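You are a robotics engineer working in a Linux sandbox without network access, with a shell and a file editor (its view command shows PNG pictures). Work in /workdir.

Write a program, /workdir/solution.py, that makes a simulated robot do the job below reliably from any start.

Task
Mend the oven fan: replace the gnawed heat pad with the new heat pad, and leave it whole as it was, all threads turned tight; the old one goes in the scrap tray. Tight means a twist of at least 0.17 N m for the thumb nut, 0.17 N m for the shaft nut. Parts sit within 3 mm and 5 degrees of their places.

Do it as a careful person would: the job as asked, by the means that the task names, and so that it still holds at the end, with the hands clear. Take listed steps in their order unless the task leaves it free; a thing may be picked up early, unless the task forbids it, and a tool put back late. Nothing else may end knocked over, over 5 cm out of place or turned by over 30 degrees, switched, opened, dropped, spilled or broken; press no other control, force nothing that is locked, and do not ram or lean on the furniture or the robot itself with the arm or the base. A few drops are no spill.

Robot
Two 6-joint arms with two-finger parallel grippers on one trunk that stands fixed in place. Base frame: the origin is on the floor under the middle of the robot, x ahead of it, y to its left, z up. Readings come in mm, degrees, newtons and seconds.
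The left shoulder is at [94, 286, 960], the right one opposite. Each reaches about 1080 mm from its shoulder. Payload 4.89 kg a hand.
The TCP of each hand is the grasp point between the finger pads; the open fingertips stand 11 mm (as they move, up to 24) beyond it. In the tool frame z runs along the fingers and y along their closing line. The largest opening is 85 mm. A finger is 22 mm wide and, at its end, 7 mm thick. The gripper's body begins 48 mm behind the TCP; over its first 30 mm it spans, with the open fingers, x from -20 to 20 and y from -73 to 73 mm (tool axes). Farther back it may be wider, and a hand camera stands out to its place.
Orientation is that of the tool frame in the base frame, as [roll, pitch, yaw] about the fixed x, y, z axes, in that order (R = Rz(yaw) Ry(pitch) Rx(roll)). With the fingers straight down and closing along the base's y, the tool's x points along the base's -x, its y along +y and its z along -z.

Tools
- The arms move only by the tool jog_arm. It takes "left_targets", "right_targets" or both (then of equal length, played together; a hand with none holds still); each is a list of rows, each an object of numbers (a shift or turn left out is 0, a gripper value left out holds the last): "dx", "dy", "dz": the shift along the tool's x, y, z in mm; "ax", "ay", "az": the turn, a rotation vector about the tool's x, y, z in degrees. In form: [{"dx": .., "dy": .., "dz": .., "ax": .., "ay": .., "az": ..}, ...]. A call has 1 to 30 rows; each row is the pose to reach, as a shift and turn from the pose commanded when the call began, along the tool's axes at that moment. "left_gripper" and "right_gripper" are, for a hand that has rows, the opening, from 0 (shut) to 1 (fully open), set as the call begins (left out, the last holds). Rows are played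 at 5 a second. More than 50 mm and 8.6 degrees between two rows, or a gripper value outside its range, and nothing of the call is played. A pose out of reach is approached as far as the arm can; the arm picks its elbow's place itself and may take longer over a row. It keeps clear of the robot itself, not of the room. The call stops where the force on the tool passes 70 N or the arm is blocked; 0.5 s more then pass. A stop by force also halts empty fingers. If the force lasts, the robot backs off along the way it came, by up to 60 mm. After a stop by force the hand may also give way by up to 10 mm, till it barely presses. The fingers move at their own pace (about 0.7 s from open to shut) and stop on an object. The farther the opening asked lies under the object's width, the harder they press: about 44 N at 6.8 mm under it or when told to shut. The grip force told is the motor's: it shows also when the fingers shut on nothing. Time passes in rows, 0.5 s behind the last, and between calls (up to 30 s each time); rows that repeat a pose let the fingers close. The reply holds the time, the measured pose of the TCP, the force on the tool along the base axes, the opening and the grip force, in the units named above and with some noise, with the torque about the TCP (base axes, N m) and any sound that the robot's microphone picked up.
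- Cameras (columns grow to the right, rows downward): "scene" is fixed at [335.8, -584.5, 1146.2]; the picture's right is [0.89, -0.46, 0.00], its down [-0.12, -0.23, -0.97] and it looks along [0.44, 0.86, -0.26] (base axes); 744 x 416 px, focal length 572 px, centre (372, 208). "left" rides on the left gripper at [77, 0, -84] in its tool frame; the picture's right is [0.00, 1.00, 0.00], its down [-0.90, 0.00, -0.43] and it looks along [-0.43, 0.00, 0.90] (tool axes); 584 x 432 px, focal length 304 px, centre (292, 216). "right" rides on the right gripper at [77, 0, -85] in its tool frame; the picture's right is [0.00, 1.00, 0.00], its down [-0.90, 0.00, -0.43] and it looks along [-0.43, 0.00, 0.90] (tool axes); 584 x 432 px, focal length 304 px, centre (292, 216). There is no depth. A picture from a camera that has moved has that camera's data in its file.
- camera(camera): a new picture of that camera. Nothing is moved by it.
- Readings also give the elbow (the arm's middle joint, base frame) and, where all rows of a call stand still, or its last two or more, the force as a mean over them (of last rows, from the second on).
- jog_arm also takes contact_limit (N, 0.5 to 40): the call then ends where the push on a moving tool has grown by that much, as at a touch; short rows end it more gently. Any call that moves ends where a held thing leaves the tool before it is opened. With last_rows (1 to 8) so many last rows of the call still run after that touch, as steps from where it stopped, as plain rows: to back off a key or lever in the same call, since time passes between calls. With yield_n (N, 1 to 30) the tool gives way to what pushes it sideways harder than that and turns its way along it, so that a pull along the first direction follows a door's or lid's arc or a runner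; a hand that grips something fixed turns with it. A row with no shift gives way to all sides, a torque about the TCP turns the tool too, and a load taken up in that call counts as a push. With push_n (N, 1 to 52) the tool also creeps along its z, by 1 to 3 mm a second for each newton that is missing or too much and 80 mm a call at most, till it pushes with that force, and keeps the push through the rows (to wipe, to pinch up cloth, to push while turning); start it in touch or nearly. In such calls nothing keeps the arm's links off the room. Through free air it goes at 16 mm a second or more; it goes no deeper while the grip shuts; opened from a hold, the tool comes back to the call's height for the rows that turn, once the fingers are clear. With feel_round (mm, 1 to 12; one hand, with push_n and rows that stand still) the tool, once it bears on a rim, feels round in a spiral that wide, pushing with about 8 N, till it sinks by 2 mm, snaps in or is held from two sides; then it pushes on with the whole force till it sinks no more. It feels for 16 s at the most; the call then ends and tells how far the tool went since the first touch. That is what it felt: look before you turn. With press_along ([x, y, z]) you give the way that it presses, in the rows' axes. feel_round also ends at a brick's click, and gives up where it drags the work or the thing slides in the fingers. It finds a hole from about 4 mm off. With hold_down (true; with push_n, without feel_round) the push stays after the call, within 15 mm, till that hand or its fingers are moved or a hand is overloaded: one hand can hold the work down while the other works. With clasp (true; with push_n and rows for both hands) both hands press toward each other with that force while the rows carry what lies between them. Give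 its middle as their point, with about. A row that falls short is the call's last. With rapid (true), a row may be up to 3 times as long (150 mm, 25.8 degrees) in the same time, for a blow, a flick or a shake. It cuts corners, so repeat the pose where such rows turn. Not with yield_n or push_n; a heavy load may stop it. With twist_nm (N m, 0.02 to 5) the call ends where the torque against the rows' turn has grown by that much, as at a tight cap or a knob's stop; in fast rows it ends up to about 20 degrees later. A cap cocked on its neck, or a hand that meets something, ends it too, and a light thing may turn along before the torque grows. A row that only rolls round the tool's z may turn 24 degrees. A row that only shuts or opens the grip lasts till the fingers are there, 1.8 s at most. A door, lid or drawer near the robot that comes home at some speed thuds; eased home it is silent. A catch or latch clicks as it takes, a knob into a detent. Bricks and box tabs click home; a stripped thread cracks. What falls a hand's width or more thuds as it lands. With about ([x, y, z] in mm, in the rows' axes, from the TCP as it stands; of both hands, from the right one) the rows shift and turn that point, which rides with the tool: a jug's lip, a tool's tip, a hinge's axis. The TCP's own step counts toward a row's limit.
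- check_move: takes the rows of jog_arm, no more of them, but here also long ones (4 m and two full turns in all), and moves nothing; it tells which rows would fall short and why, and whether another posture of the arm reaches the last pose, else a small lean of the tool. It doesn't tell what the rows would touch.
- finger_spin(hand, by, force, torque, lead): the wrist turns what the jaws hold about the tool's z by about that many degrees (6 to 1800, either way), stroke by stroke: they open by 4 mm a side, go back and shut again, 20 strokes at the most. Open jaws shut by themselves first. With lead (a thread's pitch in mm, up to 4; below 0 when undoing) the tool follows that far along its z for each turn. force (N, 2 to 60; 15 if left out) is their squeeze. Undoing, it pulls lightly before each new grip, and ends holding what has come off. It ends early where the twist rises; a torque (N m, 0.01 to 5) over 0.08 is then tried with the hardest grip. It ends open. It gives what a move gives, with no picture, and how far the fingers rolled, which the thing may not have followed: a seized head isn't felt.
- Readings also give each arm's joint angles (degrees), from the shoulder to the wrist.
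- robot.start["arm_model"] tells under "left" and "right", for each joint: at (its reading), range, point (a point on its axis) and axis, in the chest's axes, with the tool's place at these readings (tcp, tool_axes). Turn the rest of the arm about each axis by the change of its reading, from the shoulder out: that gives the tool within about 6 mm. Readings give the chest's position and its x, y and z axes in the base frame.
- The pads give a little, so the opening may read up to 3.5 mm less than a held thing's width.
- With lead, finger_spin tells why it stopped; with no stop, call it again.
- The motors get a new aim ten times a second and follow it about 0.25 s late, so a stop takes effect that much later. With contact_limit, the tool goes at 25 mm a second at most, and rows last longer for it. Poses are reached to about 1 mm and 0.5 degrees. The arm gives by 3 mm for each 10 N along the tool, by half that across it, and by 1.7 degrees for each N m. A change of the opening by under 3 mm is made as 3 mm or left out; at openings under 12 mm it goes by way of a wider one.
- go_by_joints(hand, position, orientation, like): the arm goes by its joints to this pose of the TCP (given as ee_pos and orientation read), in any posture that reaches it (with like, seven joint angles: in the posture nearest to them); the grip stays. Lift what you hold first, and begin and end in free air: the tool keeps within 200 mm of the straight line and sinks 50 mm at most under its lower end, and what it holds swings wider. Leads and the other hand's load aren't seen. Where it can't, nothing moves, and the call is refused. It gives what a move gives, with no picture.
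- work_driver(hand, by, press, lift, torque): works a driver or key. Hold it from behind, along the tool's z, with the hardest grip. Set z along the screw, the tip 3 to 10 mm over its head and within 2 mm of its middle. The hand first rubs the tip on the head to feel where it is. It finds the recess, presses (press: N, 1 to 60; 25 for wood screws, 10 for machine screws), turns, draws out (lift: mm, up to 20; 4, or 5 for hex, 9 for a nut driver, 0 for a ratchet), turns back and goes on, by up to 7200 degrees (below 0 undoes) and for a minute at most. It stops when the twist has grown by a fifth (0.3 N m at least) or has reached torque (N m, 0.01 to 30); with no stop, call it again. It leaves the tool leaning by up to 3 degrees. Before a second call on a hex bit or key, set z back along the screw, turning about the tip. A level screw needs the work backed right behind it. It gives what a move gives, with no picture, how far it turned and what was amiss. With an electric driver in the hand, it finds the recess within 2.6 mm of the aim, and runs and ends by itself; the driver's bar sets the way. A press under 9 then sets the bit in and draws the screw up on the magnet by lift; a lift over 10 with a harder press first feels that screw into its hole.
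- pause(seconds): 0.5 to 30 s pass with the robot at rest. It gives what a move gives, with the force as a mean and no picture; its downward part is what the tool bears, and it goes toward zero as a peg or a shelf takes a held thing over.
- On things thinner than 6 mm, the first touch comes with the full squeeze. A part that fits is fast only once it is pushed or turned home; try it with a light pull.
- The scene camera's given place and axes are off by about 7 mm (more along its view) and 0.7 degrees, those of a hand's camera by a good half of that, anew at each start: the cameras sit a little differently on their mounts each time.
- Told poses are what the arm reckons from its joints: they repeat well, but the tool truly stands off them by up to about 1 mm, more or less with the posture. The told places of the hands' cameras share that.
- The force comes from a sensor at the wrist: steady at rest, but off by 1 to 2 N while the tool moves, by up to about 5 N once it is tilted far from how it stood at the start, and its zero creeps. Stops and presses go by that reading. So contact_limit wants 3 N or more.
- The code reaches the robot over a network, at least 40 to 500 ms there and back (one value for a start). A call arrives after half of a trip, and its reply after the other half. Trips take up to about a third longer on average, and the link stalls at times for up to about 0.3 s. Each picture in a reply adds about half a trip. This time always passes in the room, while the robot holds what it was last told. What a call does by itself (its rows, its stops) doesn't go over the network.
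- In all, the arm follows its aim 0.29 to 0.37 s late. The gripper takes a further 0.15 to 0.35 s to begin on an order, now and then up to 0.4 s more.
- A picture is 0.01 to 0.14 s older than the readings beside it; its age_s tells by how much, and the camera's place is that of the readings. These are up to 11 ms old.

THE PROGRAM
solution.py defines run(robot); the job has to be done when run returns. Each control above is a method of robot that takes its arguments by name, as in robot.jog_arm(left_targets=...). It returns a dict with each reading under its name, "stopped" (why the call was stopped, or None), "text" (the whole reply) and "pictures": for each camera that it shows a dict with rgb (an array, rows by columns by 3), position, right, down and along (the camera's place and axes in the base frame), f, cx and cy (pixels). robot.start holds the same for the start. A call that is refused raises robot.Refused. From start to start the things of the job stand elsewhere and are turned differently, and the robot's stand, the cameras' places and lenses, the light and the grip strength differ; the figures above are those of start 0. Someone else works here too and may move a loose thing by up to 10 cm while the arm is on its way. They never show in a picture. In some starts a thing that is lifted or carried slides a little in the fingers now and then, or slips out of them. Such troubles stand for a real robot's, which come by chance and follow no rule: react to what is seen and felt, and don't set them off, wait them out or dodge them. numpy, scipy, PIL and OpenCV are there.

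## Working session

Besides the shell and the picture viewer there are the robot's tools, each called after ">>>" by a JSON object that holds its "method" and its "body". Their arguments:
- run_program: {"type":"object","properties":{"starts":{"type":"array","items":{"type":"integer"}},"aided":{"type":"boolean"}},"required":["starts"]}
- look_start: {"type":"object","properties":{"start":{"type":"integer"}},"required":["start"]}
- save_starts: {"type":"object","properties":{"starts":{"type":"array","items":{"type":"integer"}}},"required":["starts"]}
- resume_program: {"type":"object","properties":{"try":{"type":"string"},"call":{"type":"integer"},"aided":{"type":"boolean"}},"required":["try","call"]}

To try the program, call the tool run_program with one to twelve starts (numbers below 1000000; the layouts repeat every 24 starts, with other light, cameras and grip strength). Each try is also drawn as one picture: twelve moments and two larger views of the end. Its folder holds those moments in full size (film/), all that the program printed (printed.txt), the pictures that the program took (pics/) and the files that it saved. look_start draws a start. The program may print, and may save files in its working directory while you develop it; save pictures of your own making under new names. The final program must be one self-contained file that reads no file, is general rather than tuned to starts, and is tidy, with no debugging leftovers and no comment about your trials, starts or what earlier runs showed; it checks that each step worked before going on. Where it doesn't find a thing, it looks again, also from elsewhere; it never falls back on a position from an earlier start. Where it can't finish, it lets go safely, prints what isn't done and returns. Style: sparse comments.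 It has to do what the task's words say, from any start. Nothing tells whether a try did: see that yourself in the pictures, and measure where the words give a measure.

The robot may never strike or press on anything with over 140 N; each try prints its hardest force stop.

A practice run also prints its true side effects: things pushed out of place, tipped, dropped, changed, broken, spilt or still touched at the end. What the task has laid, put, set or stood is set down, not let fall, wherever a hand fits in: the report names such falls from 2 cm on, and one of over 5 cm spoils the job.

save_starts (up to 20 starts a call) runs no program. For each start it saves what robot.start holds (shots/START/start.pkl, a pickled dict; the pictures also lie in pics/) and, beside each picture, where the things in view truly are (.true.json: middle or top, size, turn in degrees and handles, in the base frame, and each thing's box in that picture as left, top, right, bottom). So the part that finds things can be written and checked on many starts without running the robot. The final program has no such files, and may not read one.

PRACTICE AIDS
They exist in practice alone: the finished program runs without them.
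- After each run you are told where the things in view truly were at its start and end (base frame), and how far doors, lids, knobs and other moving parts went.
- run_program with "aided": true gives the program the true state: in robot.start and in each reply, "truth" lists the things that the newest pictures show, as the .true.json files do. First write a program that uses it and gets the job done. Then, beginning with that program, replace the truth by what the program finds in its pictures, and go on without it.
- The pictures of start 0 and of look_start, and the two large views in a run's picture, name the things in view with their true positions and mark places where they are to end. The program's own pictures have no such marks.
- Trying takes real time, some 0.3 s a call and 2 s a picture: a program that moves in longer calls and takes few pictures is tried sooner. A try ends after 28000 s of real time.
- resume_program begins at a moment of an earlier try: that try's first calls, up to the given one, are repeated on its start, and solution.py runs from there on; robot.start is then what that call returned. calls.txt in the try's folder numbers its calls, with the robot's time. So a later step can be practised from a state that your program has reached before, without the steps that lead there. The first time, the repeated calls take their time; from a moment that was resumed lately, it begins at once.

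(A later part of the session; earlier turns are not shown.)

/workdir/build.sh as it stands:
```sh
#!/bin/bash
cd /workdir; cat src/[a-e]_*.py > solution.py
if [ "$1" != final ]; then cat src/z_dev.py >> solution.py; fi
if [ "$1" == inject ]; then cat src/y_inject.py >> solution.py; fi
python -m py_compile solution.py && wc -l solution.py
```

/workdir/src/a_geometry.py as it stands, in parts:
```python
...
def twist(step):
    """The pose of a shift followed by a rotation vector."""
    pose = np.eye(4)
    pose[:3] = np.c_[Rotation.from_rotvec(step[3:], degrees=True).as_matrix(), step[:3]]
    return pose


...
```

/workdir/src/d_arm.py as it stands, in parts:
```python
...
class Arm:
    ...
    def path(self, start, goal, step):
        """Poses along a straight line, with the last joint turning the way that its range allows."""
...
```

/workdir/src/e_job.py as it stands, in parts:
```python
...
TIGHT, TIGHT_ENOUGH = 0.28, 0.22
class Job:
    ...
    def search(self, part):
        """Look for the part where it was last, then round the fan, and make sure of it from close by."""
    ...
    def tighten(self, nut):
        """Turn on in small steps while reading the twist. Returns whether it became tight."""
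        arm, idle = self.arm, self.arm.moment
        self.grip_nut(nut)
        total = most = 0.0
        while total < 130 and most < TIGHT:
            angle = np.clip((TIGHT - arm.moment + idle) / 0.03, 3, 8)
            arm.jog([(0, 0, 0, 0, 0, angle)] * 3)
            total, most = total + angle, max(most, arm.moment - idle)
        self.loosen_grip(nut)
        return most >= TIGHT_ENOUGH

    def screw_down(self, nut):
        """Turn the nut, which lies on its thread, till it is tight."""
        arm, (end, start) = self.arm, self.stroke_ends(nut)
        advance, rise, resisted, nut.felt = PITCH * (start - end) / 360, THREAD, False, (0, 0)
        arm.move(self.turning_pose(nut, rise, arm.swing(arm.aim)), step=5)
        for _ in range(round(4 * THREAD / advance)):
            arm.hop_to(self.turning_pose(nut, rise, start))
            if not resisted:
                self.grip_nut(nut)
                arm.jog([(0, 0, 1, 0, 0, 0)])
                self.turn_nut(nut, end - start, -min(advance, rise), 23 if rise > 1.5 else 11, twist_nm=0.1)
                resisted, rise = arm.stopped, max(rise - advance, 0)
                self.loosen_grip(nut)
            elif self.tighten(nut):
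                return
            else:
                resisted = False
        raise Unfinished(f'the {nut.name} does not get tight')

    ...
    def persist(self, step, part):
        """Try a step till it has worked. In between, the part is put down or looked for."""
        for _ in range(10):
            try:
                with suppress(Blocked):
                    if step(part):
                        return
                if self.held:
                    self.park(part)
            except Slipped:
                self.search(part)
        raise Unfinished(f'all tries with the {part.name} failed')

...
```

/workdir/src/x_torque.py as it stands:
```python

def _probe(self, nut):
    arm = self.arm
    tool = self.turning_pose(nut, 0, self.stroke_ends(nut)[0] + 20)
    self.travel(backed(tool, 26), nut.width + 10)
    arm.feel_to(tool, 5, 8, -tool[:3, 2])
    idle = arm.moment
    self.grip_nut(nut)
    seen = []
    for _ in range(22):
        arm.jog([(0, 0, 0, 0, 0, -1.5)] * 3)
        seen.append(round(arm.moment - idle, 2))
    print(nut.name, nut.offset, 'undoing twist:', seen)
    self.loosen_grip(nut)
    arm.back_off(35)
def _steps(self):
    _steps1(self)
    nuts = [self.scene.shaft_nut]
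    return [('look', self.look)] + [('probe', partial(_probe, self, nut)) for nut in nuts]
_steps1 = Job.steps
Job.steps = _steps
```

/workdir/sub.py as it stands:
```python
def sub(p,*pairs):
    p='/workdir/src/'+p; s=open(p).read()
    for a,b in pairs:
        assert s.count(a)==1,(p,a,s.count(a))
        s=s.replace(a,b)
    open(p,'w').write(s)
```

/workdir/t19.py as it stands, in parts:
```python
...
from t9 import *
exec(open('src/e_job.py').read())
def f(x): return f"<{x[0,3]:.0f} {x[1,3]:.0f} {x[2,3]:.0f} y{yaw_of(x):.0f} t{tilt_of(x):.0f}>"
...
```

```bash
cd /workdir && cat src/d_scene.py src/d_arm.py
```

```text
# What is known of the bench and the things on it

class Scene:
    def __init__(self):
        self.fan = None
        self.blades = 0.0
        self.bare = np.zeros(PLAN_SIZE[::-1], bool)
        self.top = self.bare.copy()
        self.inland = self.outline = None
        self.shaft_nut = Part('shaft nut', SHAFT_NUT, 'black', 0, 24, 5, 0, 128)
        self.impeller = Part('impeller', IMPELLER, 'light', 45, 26, 6, 0, 110)
        self.thumb_nuts = [Part('thumb nut', THUMB_NUT, 'brass', 0, 24, 3, x, 86) for x in (-STUD, STUD)]
        self.plate = Part('clamp plate', PLATE, 'grey', 180, 56, 4.5, 0, 83)
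        self.old_pad = Part('gnawed pad', PAD, 'brown', 180, 54, 3, 0, 70)
        self.new_pad = Part('new pad', PAD, 'white', 180, 54, 3, 0, 70, fitted=False)
        self.tray = Part('scrap tray', TRAY, 'red', 180, 118, fitted=False)
        self.parts = [self.shaft_nut, self.impeller, *self.thumb_nuts, self.plate, self.old_pad,
                      self.new_pad, self.tray]

    @property
    def bench(self):
        return self.fan[2, 3]

    @property
    def front(self):
        return -self.fan[:3, 1] * np.sign(self.fan[:3, 1] @ self.fan[:3, 3])

    def seat(self, part):
        yaw = self.blades if part is self.impeller else 0
        return self.fan @ frame(part.offset, 0, part.level, yaw)

    def set_fan(self, fan, rotor):
        self.fan, self.blades = fan, wrap(yaw_of(rotor) - yaw_of(fan))
        for part in self.parts:
            if part.fitted:
                part.pose = self.seat(part)

    def is_on_pin(self, part):
        return part.pose[2, 3] > self.bench + 50 and apart(part.pose, self.seat(part)) < 6

    def is_in_tray(self, points):
        return self.tray.pose is not None and (abs(apply(inverse(self.tray.pose), points)[..., :2]) < (90, 60)).all()

    def floor_at(self, part, pose):
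        return self.bench + 4 * (part is not self.tray and self.is_in_tray(pose[:3, 3]))

    def stands_on_bench(self, part):
        return tilt_of(part.pose) < 0.1 and part.pose[2, 3] < self.bench + 3

    def obstacles(self, but=None):
        return [(BRACKET, self.fan)] + [(TRAY_WALLS if part is self.tray else part.shape, part.pose)
                                        for part in self.parts if part.pose is not None and part is not but]

    def gaps(self, balls, but=None):
        """How far each ball is from the known things, up to 25 mm."""
        gaps = np.full(len(balls), 25.0)
        for shape, pose in self.obstacles(but):
            local = apply(inverse(pose), balls[:, :3])
            near = (abs(local) < abs(shape.corners).max(0) + 25 + balls[:, 3:]).all(1)
            gaps[near] = np.minimum(gaps[near], shape.distance(local[near]) - balls[near, 3])
        return gaps

    def leeway(self, points):
        """How far the points are from the sides and the back of the known bench top."""
        before = np.maximum((points - self.fan[:3, 3]) @ self.front - 50, 0)
        return on_plan(self.inland, points - np.outer(before, self.front))

    def gap(self, balls, but=None):
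        """How clear the balls are. What lies beside or behind the known bench top counts as a steep bank."""
        banks = 0.45 * (balls[:, 2] - self.bench) + 0.9 * np.maximum(self.leeway(balls[:, :3]), -130) - balls[:, 3] / 2
        return min(banks.min(), self.gaps(balls, but).min())

    def collides(self, part, pose):
        """Whether the part would lie deep in a known thing."""
        points = np.vstack([part.shape.rim * (scale, scale, 0.5) for scale in (0.95, 0.6)]) + part.shape.middle
        return part is not self.tray and self.gaps(dots(apply(pose, points)), part).min() < -3

    def taken(self, margin):
        """The cells under the things whose places are known."""
        plan = np.zeros(self.bare.shape, np.uint8)
        for shape, pose in self.obstacles():
            fill(plan, to_cells(apply(pose, shape.corners)), 1, margin / CELL)
        return plan > 0

    def chart(self, view, under_things=False):
        """Note where the picture shows the bench to be bare, and so how far its top goes."""
        seen = np.prod([view.beside(shape.hulls, pose) for shape, pose in self.obstacles()
                        if pose is self.fan or pose[2, 3] > self.bench + 50], axis=0)
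        bare = view.plan(seen * cv2.medianBlur(view.coloured('bench'), 3), self.bench) > 0.5
        rows, columns = np.indices(bare.shape)
        column, row = to_cells(view.camera[:3, 3])
        near = np.hypot(rows - row, columns - column) * CELL < 1.5 * (view.camera[2, 3] - self.bench)
        self.bare = np.where(near & (view.plan(seen, self.bench) > 0.99), bare, self.bare | bare)
        self.top |= tidied(self.bare, 5, 5) | (under_things and self.taken(10))
        self.inland = depth_in(tidied(self.top, 1, 15))
        self.outline = PLAN_CORNER + CELL * np.argwhere(abs(self.inland - 20) < CELL)[::4, ::-1]

    def level_guesses(self, view, part):
        guesses = [raised(guess, self.floor_at(part, guess) - self.bench) for guess in view.spot(part, self.bench)]
        covered = any(other.fitted and not other.offset and other.level >= part.level
                      for other in self.parts if other is not part)
        return guesses if covered else guesses + [raised(self.seat(part), THREAD * part.is_nut)]

    def rate(self, views, part, guess, slack):
        """How well the part fits the pictures near the guess (0 if it doesn't), and at what pose."""
        if colour_share(views, part, guess) < 0.3:
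            return 0.0, guess
        pose, support, _ = fit(views, part.shape, guess, slack)
        colour = colour_share(views, part, pose)
        outline = apply(pose, part.shape.rim + part.shape.middle)
        plausible = (np.median(on_plan(self.inland, outline)) > -20 and part.shape.lowest(pose) > self.bench - 3
                     and not self.collides(part, pose))
        return (support + 0.3 * colour) * (plausible and support > 0.35 and colour > 0.55), pose

    def accept(self, part, found, least):
        """Take the best of the rated poses, turned as like the last one as the part's symmetry allows."""
        rating, pose = max(found, key=lambda result: result[0], default=(0, None))
        if rating > least:
            if tilt_of(pose) < 2:
                pose = frame(*pose[:3, 3], yaw_of(pose))
            if part.pose is not None and tilt_of(pose) < 45:
                turn = yaw_of(part.pose) - yaw_of(pose)
                pose = pose @ frame(yaw=turn - (wrap(turn, part.period) if part.period else 0))
            part.pose = pose
        return rating > least

    def locate(self, view, part):
        """Update the part's pose from one view. Returns whether it is seen."""
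        view.screens = self.obstacles(part)
        guesses = [] if part.pose is None else [part.pose]
        if part.pose is None or tilt_of(part.pose) < 0.1:
            guesses += self.level_guesses(view, part)
        found = [self.rate([view], part, guess, part.slack) for guess in guesses]
        if part.pose is not None and found[0][0] > 0.5:
            found[0] = found[0][0] + 0.1, found[0][1]
        return self.accept(part, found, 0.5)

    def may_be_there(self, view, part):
        """Like locate, but content with a part that known things hide."""
        view.screens = self.obstacles(part)
        return len(view.match_colour(part, part.pose)) < 50 or self.locate(view, part)

    def identify(self, views, part, centre):
        """Find the part, however it lies, in views from several sides. Returns whether it is seen."""
        for view in views:
            view.screens = self.obstacles(part)
        shape, found = part.shape, []
        level = [guess for view in views[-3:] for guess in self.level_guesses(view, part)]
        guesses = [] if part is self.tray else hunt(views, part, centre, self)
        guesses += [raised(guess, 8) for guess in level[-1:] if guess[2, 3] > self.bench + 50]
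        if part.is_nut:
            attitudes = [(0, 0), (0, 180), *product(range(0, 360, 30), [90]), *product(range(0, 360, 60), (50, 130))]
            guesses = [frame(*apply(guess, shape.middle), *angles) @ frame(*-shape.middle)
                       for guess in guesses for angles in attitudes]
        elif shape is not PAD:
            guesses += [shape.flipped(guess) for guess in guesses]
        for guess in guesses + [part.pose] * (part.pose is not None):
            if part is self.impeller:
                guess = best_turn(views, shape, guess, 45)
            found.append(self.rate(views, part, self.right_side_up(views, part, guess), FREE))
        found = sorted((result for result in found if result[0]), key=lambda result: -result[0])
        level += [shape.settled(pose, self.floor_at(part, pose)) for _, pose in found[:6]]
        for guess in distinct(level, shape, 1.5):
            rating, pose = self.rate(views, part, guess, FLAT)
            found.append((rating + 0.05, pose))
        found = [(rating, self.right_side_up(views, part, pose)) for rating, pose in found]
        return self.accept(part, [(rating - doubt(views, part, pose), pose) for rating, pose in found], 0.65)

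    def recheck(self, views, but):
        """Find anew the loose things that the views show to be gone from their places."""
        for part in self.parts:
            if part is not but and part.pose is not None and not part.fitted:
                for view in views:
                    view.screens = self.obstacles(part)
                matches = [view.match_colour(part, part.pose) for view in views]
                shares = [match.mean() for match in matches if len(match) > 70]
                if len(shares) > 1 and max(shares) < 0.5:
                    self.identify(views, part, part.pose)

    def right_side_up(self, views, part, pose):
        """Choose among the poses that share one outline."""
        other = part.shape.flipped(pose)
        if part.shape is PAD and pose[2, 2] < 0:
            pose = other
        elif part is self.shaft_nut:
            pose = max(pose, other, key=lambda pose: hollowness(views, pose) + 0.15 * pose[2, 2])
        if part.is_nut and abs(pose[2, 2]) < 0.99:
            pose = frame(*pose[:3, 3], np.degrees(np.arctan2(pose[1, 2], pose[0, 2])), tilt_of(pose))
        return pose


# The arm

ROW_KEYS = ('dx', 'dy', 'dz', 'ax', 'ay', 'az')
MAX_SWING = 166.0
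MAX_STRETCH = 811.0
SHOULDER, WRIST_LINK, HAND = 134.0, 100.0, 242.0


class Arm:
    def __init__(self, robot, hand):
        self.robot, self.hand = robot, hand
        self.side = 1 if hand == 'left' else -1
        start = robot.start
        self.base = start['chest position'] + np.array(start['arm_model'][hand]['point'][0]) @ start['chest axes']
        self.mount = np.eye(4)
        self.read(start)
        self.home = self.aim = self.tool

    def read(self, reply):
        roll, pitch, yaw = reply[f'{self.hand}_orientation']
        self.tool = frame(*reply[f'{self.hand}_ee_pos'], yaw, pitch, roll)
        self.force = np.array(reply[f'{self.hand}_ft_force'])
        self.moment = reply[f'{self.hand}_moment'][2]
        self.width = reply[f'{self.hand}_width']
        self.stopped = reply['stopped'] or ('out of reach' if 'out of reach' in reply['text'] else '')

    def look(self):
        picture = self.robot.camera(camera=self.hand)['pictures'][self.hand]
        return View(picture, self.tool, self.width, self.mount)

    def bearing(self, pose):
        """The heading of upper arm and forearm when the wrist is over this place."""
        x, y, _ = pose[:3, 3] - self.base
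        return np.degrees(np.arctan2(y, x) + self.side * np.arcsin(SHOULDER / max(np.hypot(x, y), SHOULDER)))

    def wrist(self, tool):
        """The forearm's end, and the two directions by which the wrist leads from there to the hand."""
        middle = backed(tool, HAND)
        heading = np.radians(self.bearing(middle))
        across = np.array([-np.sin(heading), np.cos(heading), 0])
        link = np.cross(tool[:3, 2], across)
        link /= norm(link)
        return middle[:3, 3] - WRIST_LINK * link + self.side * SHOULDER * across, -self.side * across, link

    def swing(self, tool):
        """The angle of the last joint."""
        x, y, _ = -self.wrist(tool)[2] @ tool[:3, :3]
        return np.degrees(np.arctan2(y, x))

    def swung(self, tool, swing):
        return tool @ frame(yaw=self.swing(tool) - swing)

    def slid(self, tool, by):
        """The pose shifted, with the last joint at rest."""
        return self.swung(shifted(tool, by), self.swing(tool))

    def stretch(self, tool):
        """The span of upper arm and forearm that the pose needs."""
        return norm(self.wrist(tool)[0] - self.base)

    def balls(self, tool, width):
        """The hand and the forearm as balls."""
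        end, across, _ = self.wrist(tool)
        elbow = (end + self.base) / 2 + UP * np.sqrt(max(408 ** 2 - norm(end - self.base) ** 2 / 4, 0))
        points = np.vstack([end + np.outer((65, SHOULDER), across), np.linspace(end, elbow, 7)[:5]])
        return np.vstack([placed(tool, hand_balls(round(width))), np.c_[points, np.full(len(points), 60)]])

    def within_reach(self, tool, headroom=0.0, about=0.0):
        """The pose, leaned outward about a point on the tool's axis if the arm is too short for it."""
        axis = -frame(yaw=self.bearing(tool))[:3, 1]
        for lean in np.arange(0, 41, 0.5):
            leaned = turned(tool, lean * axis, backed(tool, -about)[:3, 3])
            if self.stretch(raised(leaned, headroom)) < MAX_STRETCH:
                break
        return leaned

    def jog(self, steps, width=None, **options):
        options[f'{self.hand}_targets'] = [dict(zip(ROW_KEYS, map(float, step))) for step in steps]
        if width is not None:
            options[f'{self.hand}_gripper'] = float(np.clip(width / FULL_OPENING, 0, 1))
        self.read(self.robot.jog_arm(**options))
        # Rows count from the commanded pose. It is followed here, and corrected by the readings after free moves.
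        self.aim = self.aim @ twist(steps[-1])
        error = step_between(self.aim, self.tool)
        if 'push_n' not in options and norm(error) > 12:
            self.stopped = self.stopped or 'off its course'
        if self.stopped or 'push_n' in options or (norm(self.force) < 2.5 and norm(error[:3]) > 3.2):
            self.aim = self.tool
        elif norm(self.force) < 3.5 and norm(steps[-1][:3]) > 15:
            self.aim = self.aim @ twist(0.3 * error)

    def grip(self, width):
        self.jog([np.zeros(6)], width)

    def path(self, start, goal, step):
        """Poses along a straight line, with the last joint turning the way that its range allows."""
        shift, lean = goal[:3, 3] - start[:3, 3], turn_between(start[:3, 2], goal[:3, 2])
        first, turn = self.swing(start), self.swing(goal) - self.swing(start)

        def pose_at(share):
            return self.swung(shifted(turned(start, share * lean, start[:3, 3]), share * shift), first + share * turn)

        count = int(max(norm(shift) / step, np.hypot(turn, norm(lean)) / 12)) + 1
        while True:
            poses = [pose_at(share) for share in np.linspace(0, 1, count + 1)]
            widest = max(norm(step_between(a, b)[3:]) for a, b in zip(poses, poses[1:]))
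            if widest < 7.8:
                return poses[1:]
            count = int(count * widest / 7.8) + 1

    def follow(self, poses, width=None, **options):
        """Returns whether the last pose was reached without a stop."""
        while poses:
            steps = [step_between(self.aim, pose) for pose in poses[:30]]
            if norm(steps[0][3:]) > 8.4:
                poses = self.path(self.aim, poses[0], 30) + poses[1:]
                continue
            count = next((i for i, step in enumerate(steps) if norm(step[3:]) > 165), len(steps))
            self.jog(steps[:count], width, **options)
            if self.stopped:
                return False
            poses = poses[count:]
        return True

    def move(self, goal, width=None, step=30.0, **options):
        return self.follow(self.path(self.aim, goal, step), width, **options)

    def rise(self, by, step=20.0, **options):
        return self.move(self.within_reach(raised(self.aim, by)), step=step, **options)

    def back_off(self, by, step=20.0, **options):
        return self.move(self.within_reach(backed(self.aim, by)), step=step, **options)

    def feel_to(self, goal, force, slow, back=UP):
        """Go to the goal from behind, slowly at the end, till something is touched. Returns the way left."""
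        before = shifted(goal, back * np.clip((self.aim - goal)[:3, 3] @ back, 0, slow))
        self.follow(self.path(self.aim, before, 5) + self.path(before, goal, 1.8), contact_limit=force)
        return (self.tool - goal)[:3, 3] @ back

    def roll(self, angle, rise, pace=23, **options):
        """Turn about the tool's axis, anticlockwise from above, while rising."""
        count = int(abs(angle) / pace) + 1
        self.jog(np.linspace(0, (0, 0, -rise, 0, 0, -angle), count + 1)[1:], **options)

    def hop_to(self, goal, lift=13.0):
        """Lift, turn about the tool's axis and come down at the goal."""
        angle = self.swing(goal) - self.swing(self.aim)
        shift, up = np.r_[step_between(self.aim, goal)[:3], 0, 0, 0], np.array([0, 0, -lift, 0, 0, 0])
        end = shift + (0, 0, 0, 0, 0, -angle)
        self.jog([up, *np.linspace(shift + up, end + up, int(abs(angle) / 23) + 2), end + up, end + up / 2, end])
        if self.stopped:
            raise Unfinished(f'the hand was stopped while changing its grip ({self.stopped})')
        if abs(step_between(self.aim, goal)).max() > 0.5:
            self.move(goal)
```

```bash
cd /workdir && ./build.sh && python mkresume.py 027_start64 80 7 0 0 && cat src/x_torque.py >> solution.py && python -m py_compile solution.py && tail -3 runs/027_start64/calls.txt; ls runs | tail -20
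```

```text
1861 solution.py
462 1046.7 s jog_arm
463 1047.9 s jog_arm
464 1053.9 s jog_arm
036_start29
036_start30
036_start37
036_start38
036_start42
036_start43
037_start100
037_start101
037_start102
037_start103
037_start104
037_start105
037_start106
037_start107
037_start108
037_start109
037_start110
037_start123
038_start37
039_start37
```

>>> {"method": "resume_program", "body": {"try": "027_start64", "call": 461, "aided": true}}

```text
start 64: the program ran to its end; ended at 1101 s after 32 calls; force stops 0; side effects: none; picture: runs/040_start64/film.png
truly, at the start (base frame, mm): new heat pad middle [704.0, 316.0, 746.0], turned 88.0 degrees; clamp plate middle [818.0, 347.0, 831.0], turned -90.0 degrees; fan impeller middle [818.0, 347.0, 859.0], turned -90.0 degrees; thumb nut middle [818.0, 399.0, 833.0], turned -90.0 degrees; thumb nut middle [818.0, 295.0, 833.0], turned -90.0 degrees; shaft nut middle [818.0, 347.0, 877.0], turned -90.0 degrees; gnawed heat pad middle [818.0, 347.0, 816.0], turned -90.0 degrees; scrap tray top [750.0, 67.0, 744.0], turned 142.0 degrees
truly, at the end (base frame, mm): new heat pad middle [819.0, 347.0, 816.0], turned 90.0 degrees; clamp plate middle [819.0, 347.0, 831.0], turned -90.0 degrees; fan impeller middle [819.0, 347.0, 859.0], turned -90.0 degrees; thumb nut middle [818.0, 295.0, 833.0], turned 89.0 degrees; shaft nut middle [818.0, 347.0, 877.0], turned 128.0 degrees; gnawed heat pad middle [750.0, 67.0, 750.0], turned 142.0 degrees; scrap tray top [750.0, 67.0, 744.0], turned 142.0 degrees; scrap tray middle [750.0, 67.0, 752.0], turned 142.0 degrees
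shaft nut 0 undoing twist: [-0.16, -0.28, -0.1, -0.17, -0.17, -0.27, -0.3, -0.33, -0.29, -0.31, -0.26, -0.31, -0.31, -0.28, -0.26, -0.26, -0.25, -0.24, -0.15, -0.2, -0.18, -0.15]
The heat pad is replaced and the fan is whole again.
```

```bash
cd /workdir && cat > /tmp/e.py <<'EOF'
import sys; sys.path.insert(0,'/workdir')
from sub import sub
sub('e_job.py',
('''        """Turn on in small steps while reading the twist. Returns whether it became tight."""''',
 '''        """Turn on in small steps till the nut is tight. Returns the twist that was reached."""'''),
('''        return most >= TIGHT_ENOUGH
''','''        return most
'''),
('''            elif self.tighten(nut):
                return
''','''            elif (reached := self.tighten(nut)) >= TIGHT_ENOUGH:
                print(f'The {nut.name} is tight at {reached:.2f} N m.')
                return
'''),
('''            except Slipped:
                self.search(part)
''','''            except Slipped as reason:
                print(f'Trying again: {reason}.')
                self.search(part)
'''))
EOF
python /tmp/e.py && python --version && ./build.sh final && cat src/a_geometry.py src/b_parts.py
```

```text
Python 3.13.15
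1762 solution.py
"""Replace the heat pad of the oven fan. Lengths are in mm, angles in degrees."""
from contextlib import suppress
from dataclasses import dataclass, replace
from functools import cache, cached_property, partial
from itertools import combinations, product

import cv2
import numpy as np
from numpy.linalg import inv as inverse, norm
from scipy.ndimage import map_coordinates
from scipy.spatial.transform import Rotation

UP = np.array([0.0, 0.0, 1.0])


class Unfinished(Exception):
    pass


class Blocked(Unfinished):
    pass


class Slipped(Exception):
    pass


# Geometry

def frame(x=0.0, y=0.0, z=0.0, yaw=0.0, pitch=0.0, roll=0.0):
    pose = np.eye(4)
    pose[:3, :3] = Rotation.from_euler('xyz', [roll, pitch, yaw], degrees=True).as_matrix()
    pose[:3, 3] = x, y, z
    return pose


def twist(step):
    """The pose of a shift followed by a rotation vector."""
    pose = np.eye(4)
    pose[:3] = np.c_[Rotation.from_rotvec(step[3:], degrees=True).as_matrix(), step[:3]]
    return pose


def step_between(start, end):
    pose = inverse(start) @ end
    return np.r_[pose[:3, 3], Rotation.from_matrix(pose[:3, :3]).as_rotvec(degrees=True)]


def turn_between(a, b):
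    """The shortest rotation vector that takes one direction to another."""
    axis = np.cross(a, b)
    return np.degrees(np.arctan2(norm(axis), a @ b)) * axis / max(norm(axis), 1e-12)


def pointing_down(x=0.0, y=0.0, z=0.0, yaw=0.0, lean=0.0):
    return frame(x, y, z, yaw, 180 - lean)


def apply(pose, points):
    return points @ pose[:3, :3].T + pose[:3, 3]


def shifted(pose, by):
    pose = pose.copy()
    pose[:3, 3] += by
    return pose


def raised(pose, by):
    return shifted(pose, by * UP)


def backed(tool, by):
    return shifted(tool, -by * tool[:3, 2])


def turned(pose, turn, pivot):
    return twist(np.r_[pivot, turn]) @ shifted(pose, -pivot)


def yaw_of(pose):
    return np.degrees(np.arctan2(-pose[0, 1], pose[1, 1]))


def tilt_of(pose):
    return np.degrees(np.arccos(np.clip(pose[2, 2], -1, 1)))


def lean_of(tool):
    return 180 - tilt_of(tool)


def apart(a, b):
    return norm(a[:2, 3] - b[:2, 3])


def wrap(angle, period=360):
    return (angle + period / 2) % period - period / 2


def ridge(heights):
    """The indices at which a string stretched over the heights bends."""
    corners = [0]
    while corners[-1] < len(heights) - 1:
        rises = heights[corners[-1] + 1:] - heights[corners[-1]]
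        slopes = rises / np.arange(1, len(rises) + 1)
        corners.append(corners[-1] + 1 + np.flatnonzero(slopes > slopes.max() - 0.2)[-1])
    return corners


def likeness(pose, others):
    return sum(np.exp(-norm(step_between(pose, other) / 18)) for other in others)


def cheapest(options, extra_cost, limit):
    """The best of the (cost, option) pairs once an extra cost is added, or None if all pass the limit."""
    best = None
    for cost, option in sorted(options, key=lambda pair: pair[0]):
        if cost >= limit:
            break
        cost += extra_cost(option)
        if cost < limit:
            best, limit = option, cost
    return best


def circle(radius, x=0.0):
    angles = np.linspace(0, 2 * np.pi, int(np.clip(3.5 * radius, 16, 96)), endpoint=False)
    return np.c_[x + radius * np.cos(angles), radius * np.sin(angles)]


def rectangle(length, width, x=0.0, y=0.0, yaw=0.0):
    corners = np.array([[1, 1], [-1, 1], [-1, -1], [1, -1]]) * [length / 2, width / 2] + [x, y]
    return corners @ frame(yaw=yaw)[:2, :2].T


def at_height(outline, z):
    return np.c_[outline, np.full(len(outline), float(z))]


def sides(outline, z):
    return list(zip(at_height(outline, z), at_height(np.roll(outline, -1, 0), z)))


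def sample(lines):
    """Points and tangents along the lines."""
    samples = [np.zeros((0, 6))]
    for start, end in lines:
        length = norm(end - start)
        if length > 1.0:
            count = max(1, round(length / 3.5))
            points = start + np.outer((np.arange(count) + 0.5) / count, end - start)
            samples.append(np.c_[points, np.tile((end - start) / length, (count, 1))])
    return np.vstack(samples)


class Shape:
    """Convex prisms (outline, low, high), the main one first, and flat marks (outline, height) such as holes."""

    def __init__(self, prisms, marks=()):
        self.prisms, self.marks = list(prisms), list(marks)
        self.planes, self.hulls, lines = [], [], []
        for outline, low, high in self.prisms:
            runs = np.roll(outline, -1, 0) - outline
            normals = np.c_[runs[:, 1], -runs[:, 0]] / norm(runs, axis=1)[:, None]
            walls = np.c_[at_height(normals, 0), -(normals * outline).sum(1)]
            self.planes.append(np.vstack([walls, [0, 0, 1, -high], [0, 0, -1, low]]))
            self.hulls.append(np.vstack([at_height(outline, low), at_height(outline, high)]))
            lines += sides(outline, low) + sides(outline, high)
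            if len(outline) == 4:
                lines += zip(at_height(outline, low), at_height(outline, high))
        self.samples = sample(lines + [side for mark in self.marks for side in sides(*mark)])
        self.corners = np.vstack(self.hulls)
        outline, low, high = self.prisms[0]
        self.middle = (low + high) / 2 * UP
        rim = sample(sides(outline, low) + sides(outline, high))[:, :3]
        self.rim = rim[np.linspace(0, len(rim), 48, endpoint=False).astype(int)] - self.middle

    def under(self, other, x=0.0, z=0.0):
        """This shape with another one standing on it."""
        return Shape(self.prisms + [(o + [x, 0], a + z, b + z) for o, a, b in other.prisms],
                     self.marks + [(o + [x, 0], a + z) for o, a in other.marks])

    def hides(self, points, eye):
        hidden = np.zeros(len(points), bool)
        for planes in self.planes:
            height = points @ planes[:, :3].T + planes[:, 3] + 0.25
            rate = (eye - points) @ planes[:, :3].T + 1e-9
            enter = np.where(rate < 0, -height / rate, 0).max(1)
            leave = np.where(rate > 0, -height / rate, 1).min(1)
            hidden |= enter < leave
        return hidden

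    def edges(self, eye):
        """Points and tangents of the edges that show from the eye."""
        flanks = []
        for (outline, low, high), planes in zip(self.prisms, self.planes):
            if len(outline) > 4:
                facing = planes[:-2, :3] @ eye + planes[:-2, 3] > 0
                rim = outline[facing != np.roll(facing, 1)]
                flanks += zip(at_height(rim, low), at_height(rim, high))
        samples = np.vstack([self.samples, sample(flanks)])
        samples = samples[~self.hides(samples[:, :3], eye)]
        return samples[:, :3], samples[:, 3:]

    def distance(self, points):
        return np.min([(points @ p[:, :3].T + p[:, 3]).max(1) for p in self.planes], axis=0)

    def lowest(self, pose):
        return apply(pose, self.corners)[:, 2].min()

    def standing(self, pose, floor):
        return raised(pose, floor - self.lowest(pose))

    def flipped(self, pose):
        return pose @ frame(*2 * self.middle, pitch=180)

    def settled(self, pose, floor):
        """The pose laid on the floor with the nearest of its sides."""
        axis = abs(pose[2, :3]).argmax()
        turn = turn_between(pose[:3, axis] * np.sign(pose[2, axis]), UP)
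        return self.standing(turned(pose, turn, apply(pose, self.middle)), floor)


# The hand

FULL_OPENING = 85.0
MAX_LEAN = 76.0


def fingertip(width):
    """How far the fingertips stand beyond the TCP."""
    return np.sqrt(57.15 ** 2 - (width / 2 - 5.3) ** 2) - 32.6


def finger_hulls(width):
    inner, tip = width / 2, fingertip(width)
    pads = [(11, inner + y, tip + z) for y in (0, 8) for z in (0, -38)]
    backs = [(9, inner + 7, tip - 3), (9, inner + 13, tip - 6), (13, inner + 7, tip - 42), (13, inner + 20, tip - 42)]
    links = [(19, inner + 1, tip - 42), (14, inner + 20, tip - 38), (14, inner + 36, tip - 54),
             (20, 0, -72), (20, 73, -70)]
    return [np.array([(sx * x, sy * y, z) for x, y, z in corners for sx in (-1, 1)])
            for corners in (pads, backs, links) for sy in (-1, 1)]


@cache
def hand_balls(width):
    """The fingers, the body, the camera and the wrist as balls (x, y, z, radius) in the tool's frame."""
    points = np.vstack([np.linspace(a, b, 5) for hull in finger_hulls(width) for a, b in combinations(hull, 2)])
    points = points[np.unique((points / (7, 7, 11)).round(), axis=0, return_index=True)[1]]
    points = np.vstack([points, *finger_hulls(width)])
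    return np.vstack([dots(points),
                      [(x, y, -54, 6) for x in (-14, 14) for y in np.linspace(-67, 67, 11)],
                      [(x, y, -78, 14) for x in (50, 70, 90) for y in (-16, 0, 16)],
                      np.c_[at_height(circle(34)[::8], -92), np.full(12, 14)],
                      [(0, 0, -135, 52), (0, 0, -185, 55), (0, 0, -242, 62)]])


def dots(points):
    return np.c_[points, np.zeros(len(points))]


def placed(pose, balls):
    return np.c_[apply(pose, balls[:, :3]), balls[:, 3]]


def underside(balls):
    return (balls[:, 2] - balls[:, 3]).min()


def attitude(shape, tool, width):
    """How a shape can be stood at height 0 by a tool at this pose in its frame: as upright as the hand allows."""
    hand, turn = placed(tool, hand_balls(round(width))), turn_between(tool[:3, 2], -UP)
    for share in np.linspace(0, 1, int(norm(turn) / 4) + 2):
        pose = shape.standing(twist(np.r_[0, 0, 0, share * turn]), 0)
        if lean_of(pose @ tool) < MAX_LEAN and underside(placed(pose, hand)) > 1.2:
            return pose
    return None


@dataclass
class Grasp:
    tool: np.ndarray                # in the part's frame
    width: float
    opening: float
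    lined_up: np.ndarray = None     # the same, once a part pinched askew has swung into line


# The parts, each with its origin in the middle of its underside

STUD = 52.0
STUD_TOP, SHAFT_TOP = 99.0, 140.0
PITCH, THREAD = 1.0, 6.0


def bores(middle, outer, z):
    return [(circle(outer, -STUD), z), (circle(middle), z), (circle(outer, STUD), z)]


PAD = Shape([(rectangle(135.8, 53.9), 0, 12.8)], bores(6.9, 4.45, 12.8))
PLATE = Shape([(rectangle(147.6, 55.8), 0, 2.8)] + [(rectangle(55.6, 1.8, y=y), 2.8, 15.8) for y in (-27, 27)],
              bores(6.55, 4.25, 2.8) + bores(6.55, 4.25, 0))
THUMB_NUT = Shape([(circle(12.3), 4.3, 13.5), (circle(7), 0, 4.3)], [(circle(3.6), 13.6), (circle(3.6), 0)])
IMPELLER = Shape([(circle(63.6), 0, 1.2), (circle(13.3), 1.2, 18)]
                 + [(rectangle(25, 1, x=50.6, yaw=a), 1.2, 14.6) for a in range(0, 360, 45)],
                 [(circle(3.6), 18)])
SHAFT_NUT = Shape([(circle(12.7), 0.5, 17.2)])
TRAY = Shape([(rectangle(178, 118), 0, 25)])
TRAY_WALLS = Shape([(rectangle(178, 118), 0, 3)] + [(rectangle(178, 4, y=y), 0, 25) for y in (-57, 57)]
                   + [(rectangle(4, 118, x=x), 0, 25) for x in (-87, 87)])
ROTOR = IMPELLER.under(SHAFT_NUT, z=18)
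CLAMP = PLATE.under(THUMB_NUT, -STUD, 3).under(THUMB_NUT, STUD, 3)
COIL = Shape([(rectangle(34, 32, y=45), 0, 58)])
BRACKET = Shape([(rectangle(162, 44), 65, 69.5), (rectangle(58, 60), 0, 46), (rectangle(30, 30), 46, 65),
                 (circle(3.5), 69.5, SHAFT_TOP), *COIL.prisms]
                + [prism for side in (-1, 1) for prism in ((circle(3, side * STUD), 69.5, STUD_TOP),
                                                           (rectangle(6, 44, x=side * 78), 0, 65),
                                                           (rectangle(18, 22, x=side * 89), 0, 8))])

# Bounds on log(G/R), log(G/B) and log brightness, all taken relative to the bench top.
COLOURS = {
    'bench': ((-0.055, -0.07, -1.3), (0.1, 0.12, 0.3)),
    'white': ((-0.22, -0.3, 0.1), (0.05, 0.03, 2)),
    'light': ((-0.2, -0.25, -0.45), (-0.06, 0.04, 2)),
    'grey': ((-0.2, -0.25, -1.1), (-0.06, 0.0, 0.4)),
    'black': ((-0.25, -0.2, -3), (-0.06, 0.08, -0.42)),
    'brass': ((-0.55, 0.36, -1.5), (-0.15, 1.2, 2)),
    'brown': ((-0.5, 0.03, -1.6), (-0.17, 0.38, 0.1)),
    'red': ((-1.5, -0.2, -2), (-0.55, 0.2, 0.3)),
}
METALS = ('light', 'grey', 'brass')

# How far a fit may shift a shape along, and turn it about, three level axes.
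ROUND = (30, 30, 0, 0, 0, 0)
FLAT = (30, 30, 0, 0, 0, 30)
LEVEL = (30, 30, 30, 0, 0, 30)
FREE = (30, 30, 30, 30, 30, 30)


@dataclass(eq=False)
class Part:
    name: str
    shape: Shape
    colour: str
    period: float           # its symmetry about the upright; 0 if it is round
    width: float = 0.0      # where it is gripped
    grip: float = 0.0       # height of the fingertips over its underside
    offset: float = 0.0     # its seat along the bracket,
    level: float = 0.0      # and over the bench
    pose: np.ndarray = None
    fitted: bool = True
    felt: tuple = (0, 0)    # how far its pin is felt to stand from where it is seen

    @property
    def is_nut(self):
        return self.period == 0

    @property
    def is_slab(self):
        return self.period == 180

    @property
    def slack(self):
        return ROUND if self.is_nut else FLAT

    @property
    def guide(self):
        """Height of the pin that it goes over."""
        return STUD_TOP if self.offset else SHAFT_TOP

    @property
    def room(self):
        """Discs (x, radius) that it needs on the bench, fingers included."""
        return {0: [(0, 40)], 45: [(0, 78)], 180: [(-48, 48), (0, 58), (48, 48)]}[self.period]

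    def pinches(self):
        """Where the fingertips can close on it, as (cost, tool pose without their length, width)."""
        offsets = {PAD: (0, -22, 22, -44, 44), PLATE: (0, -20, 20), IMPELLER: (0,)}.get(self.shape, (0, -4, 4))
        leans = range(-30, 31, 15) if self.shape is IMPELLER else range(-165, 166, 15)
        _, low, high = self.shape.prisms[0]
        flank = np.linspace(low * UP, high * UP, 30)
        for x, lean, higher, depth in product(offsets, leans, (0, 4, -4), (5, 1.5)):
            pinch = pointing_down(x, 0, self.grip + 5 + higher, lean=lean) @ frame(z=depth)
            cost = 8 * any((x, lean, higher, depth - 5)) + abs(x) / 10 + abs(higher) / 3 + (5 - depth) / 2
            across, _, along = apply(inverse(pinch), flank).T
            covered = (high - low) * np.mean((abs(across) < 10) & (along < -1))
            if not self.is_nut or covered > 2.5:
                yield cost + 4 * self.is_nut * max(0, 5 - covered), pinch, self.width
        if self.is_slab:
            thickness = self.shape.corners[:, 2].max()
            for x, lean, roll in product(offsets, (0, -20, 20, -40, 40), (-90, 90)):
                edge = frame(x, 0, thickness / 2, roll=roll) @ frame(z=6 - self.width / 2, pitch=lean)
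                yield 8 + abs(x) / 10 + abs(lean) / 10, edge @ frame(z=8), thickness

    @cached_property
    def grasps(self):
        """(Cost, grasp) pairs. Those from which it can't be stood upright cost more."""
        grasps = []
        for cost, pinch, width in self.pinches():
            tool = backed(pinch, fingertip(width))
            stood = attitude(self.shape, tool, width)
            if stood is not None and apply(inverse(tool), self.shape.corners)[:, 2].min() > -32:
                cost += 0.6 * tilt_of(stood) + lean_of(stood @ tool) / 10
                for yaw in np.arange(0, 360, self.period or 15) + 22.5 * (self.shape is IMPELLER):
                    grasps += [(cost + extra, Grasp(frame(yaw=yaw) @ tool, width, width + play))
                               for extra, play in ((0, 20 if self.is_slab else 15), (4, 9))]
        return grasps + (list(rim_grasps()) if self.shape is IMPELLER else [])


def rim_grasps():
    """Grasps for an overturned impeller: one finger slants in under its rim, between two blades."""
    for yaw, skew, side in product(np.arange(22.5, 360, 45), (0, 18, 36), (0, 180)):
        rim = frame(yaw=yaw) @ frame(63.6, 0, 0.6, pitch=-90)
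        tip = frame(0, 0, 13 - fingertip(1), 90 + side)
        yield 40 + skew / 3, Grasp(rim @ frame(pitch=skew) @ frame(x=-skew / 4) @ tip, 1, 22, rim @ tip)
```

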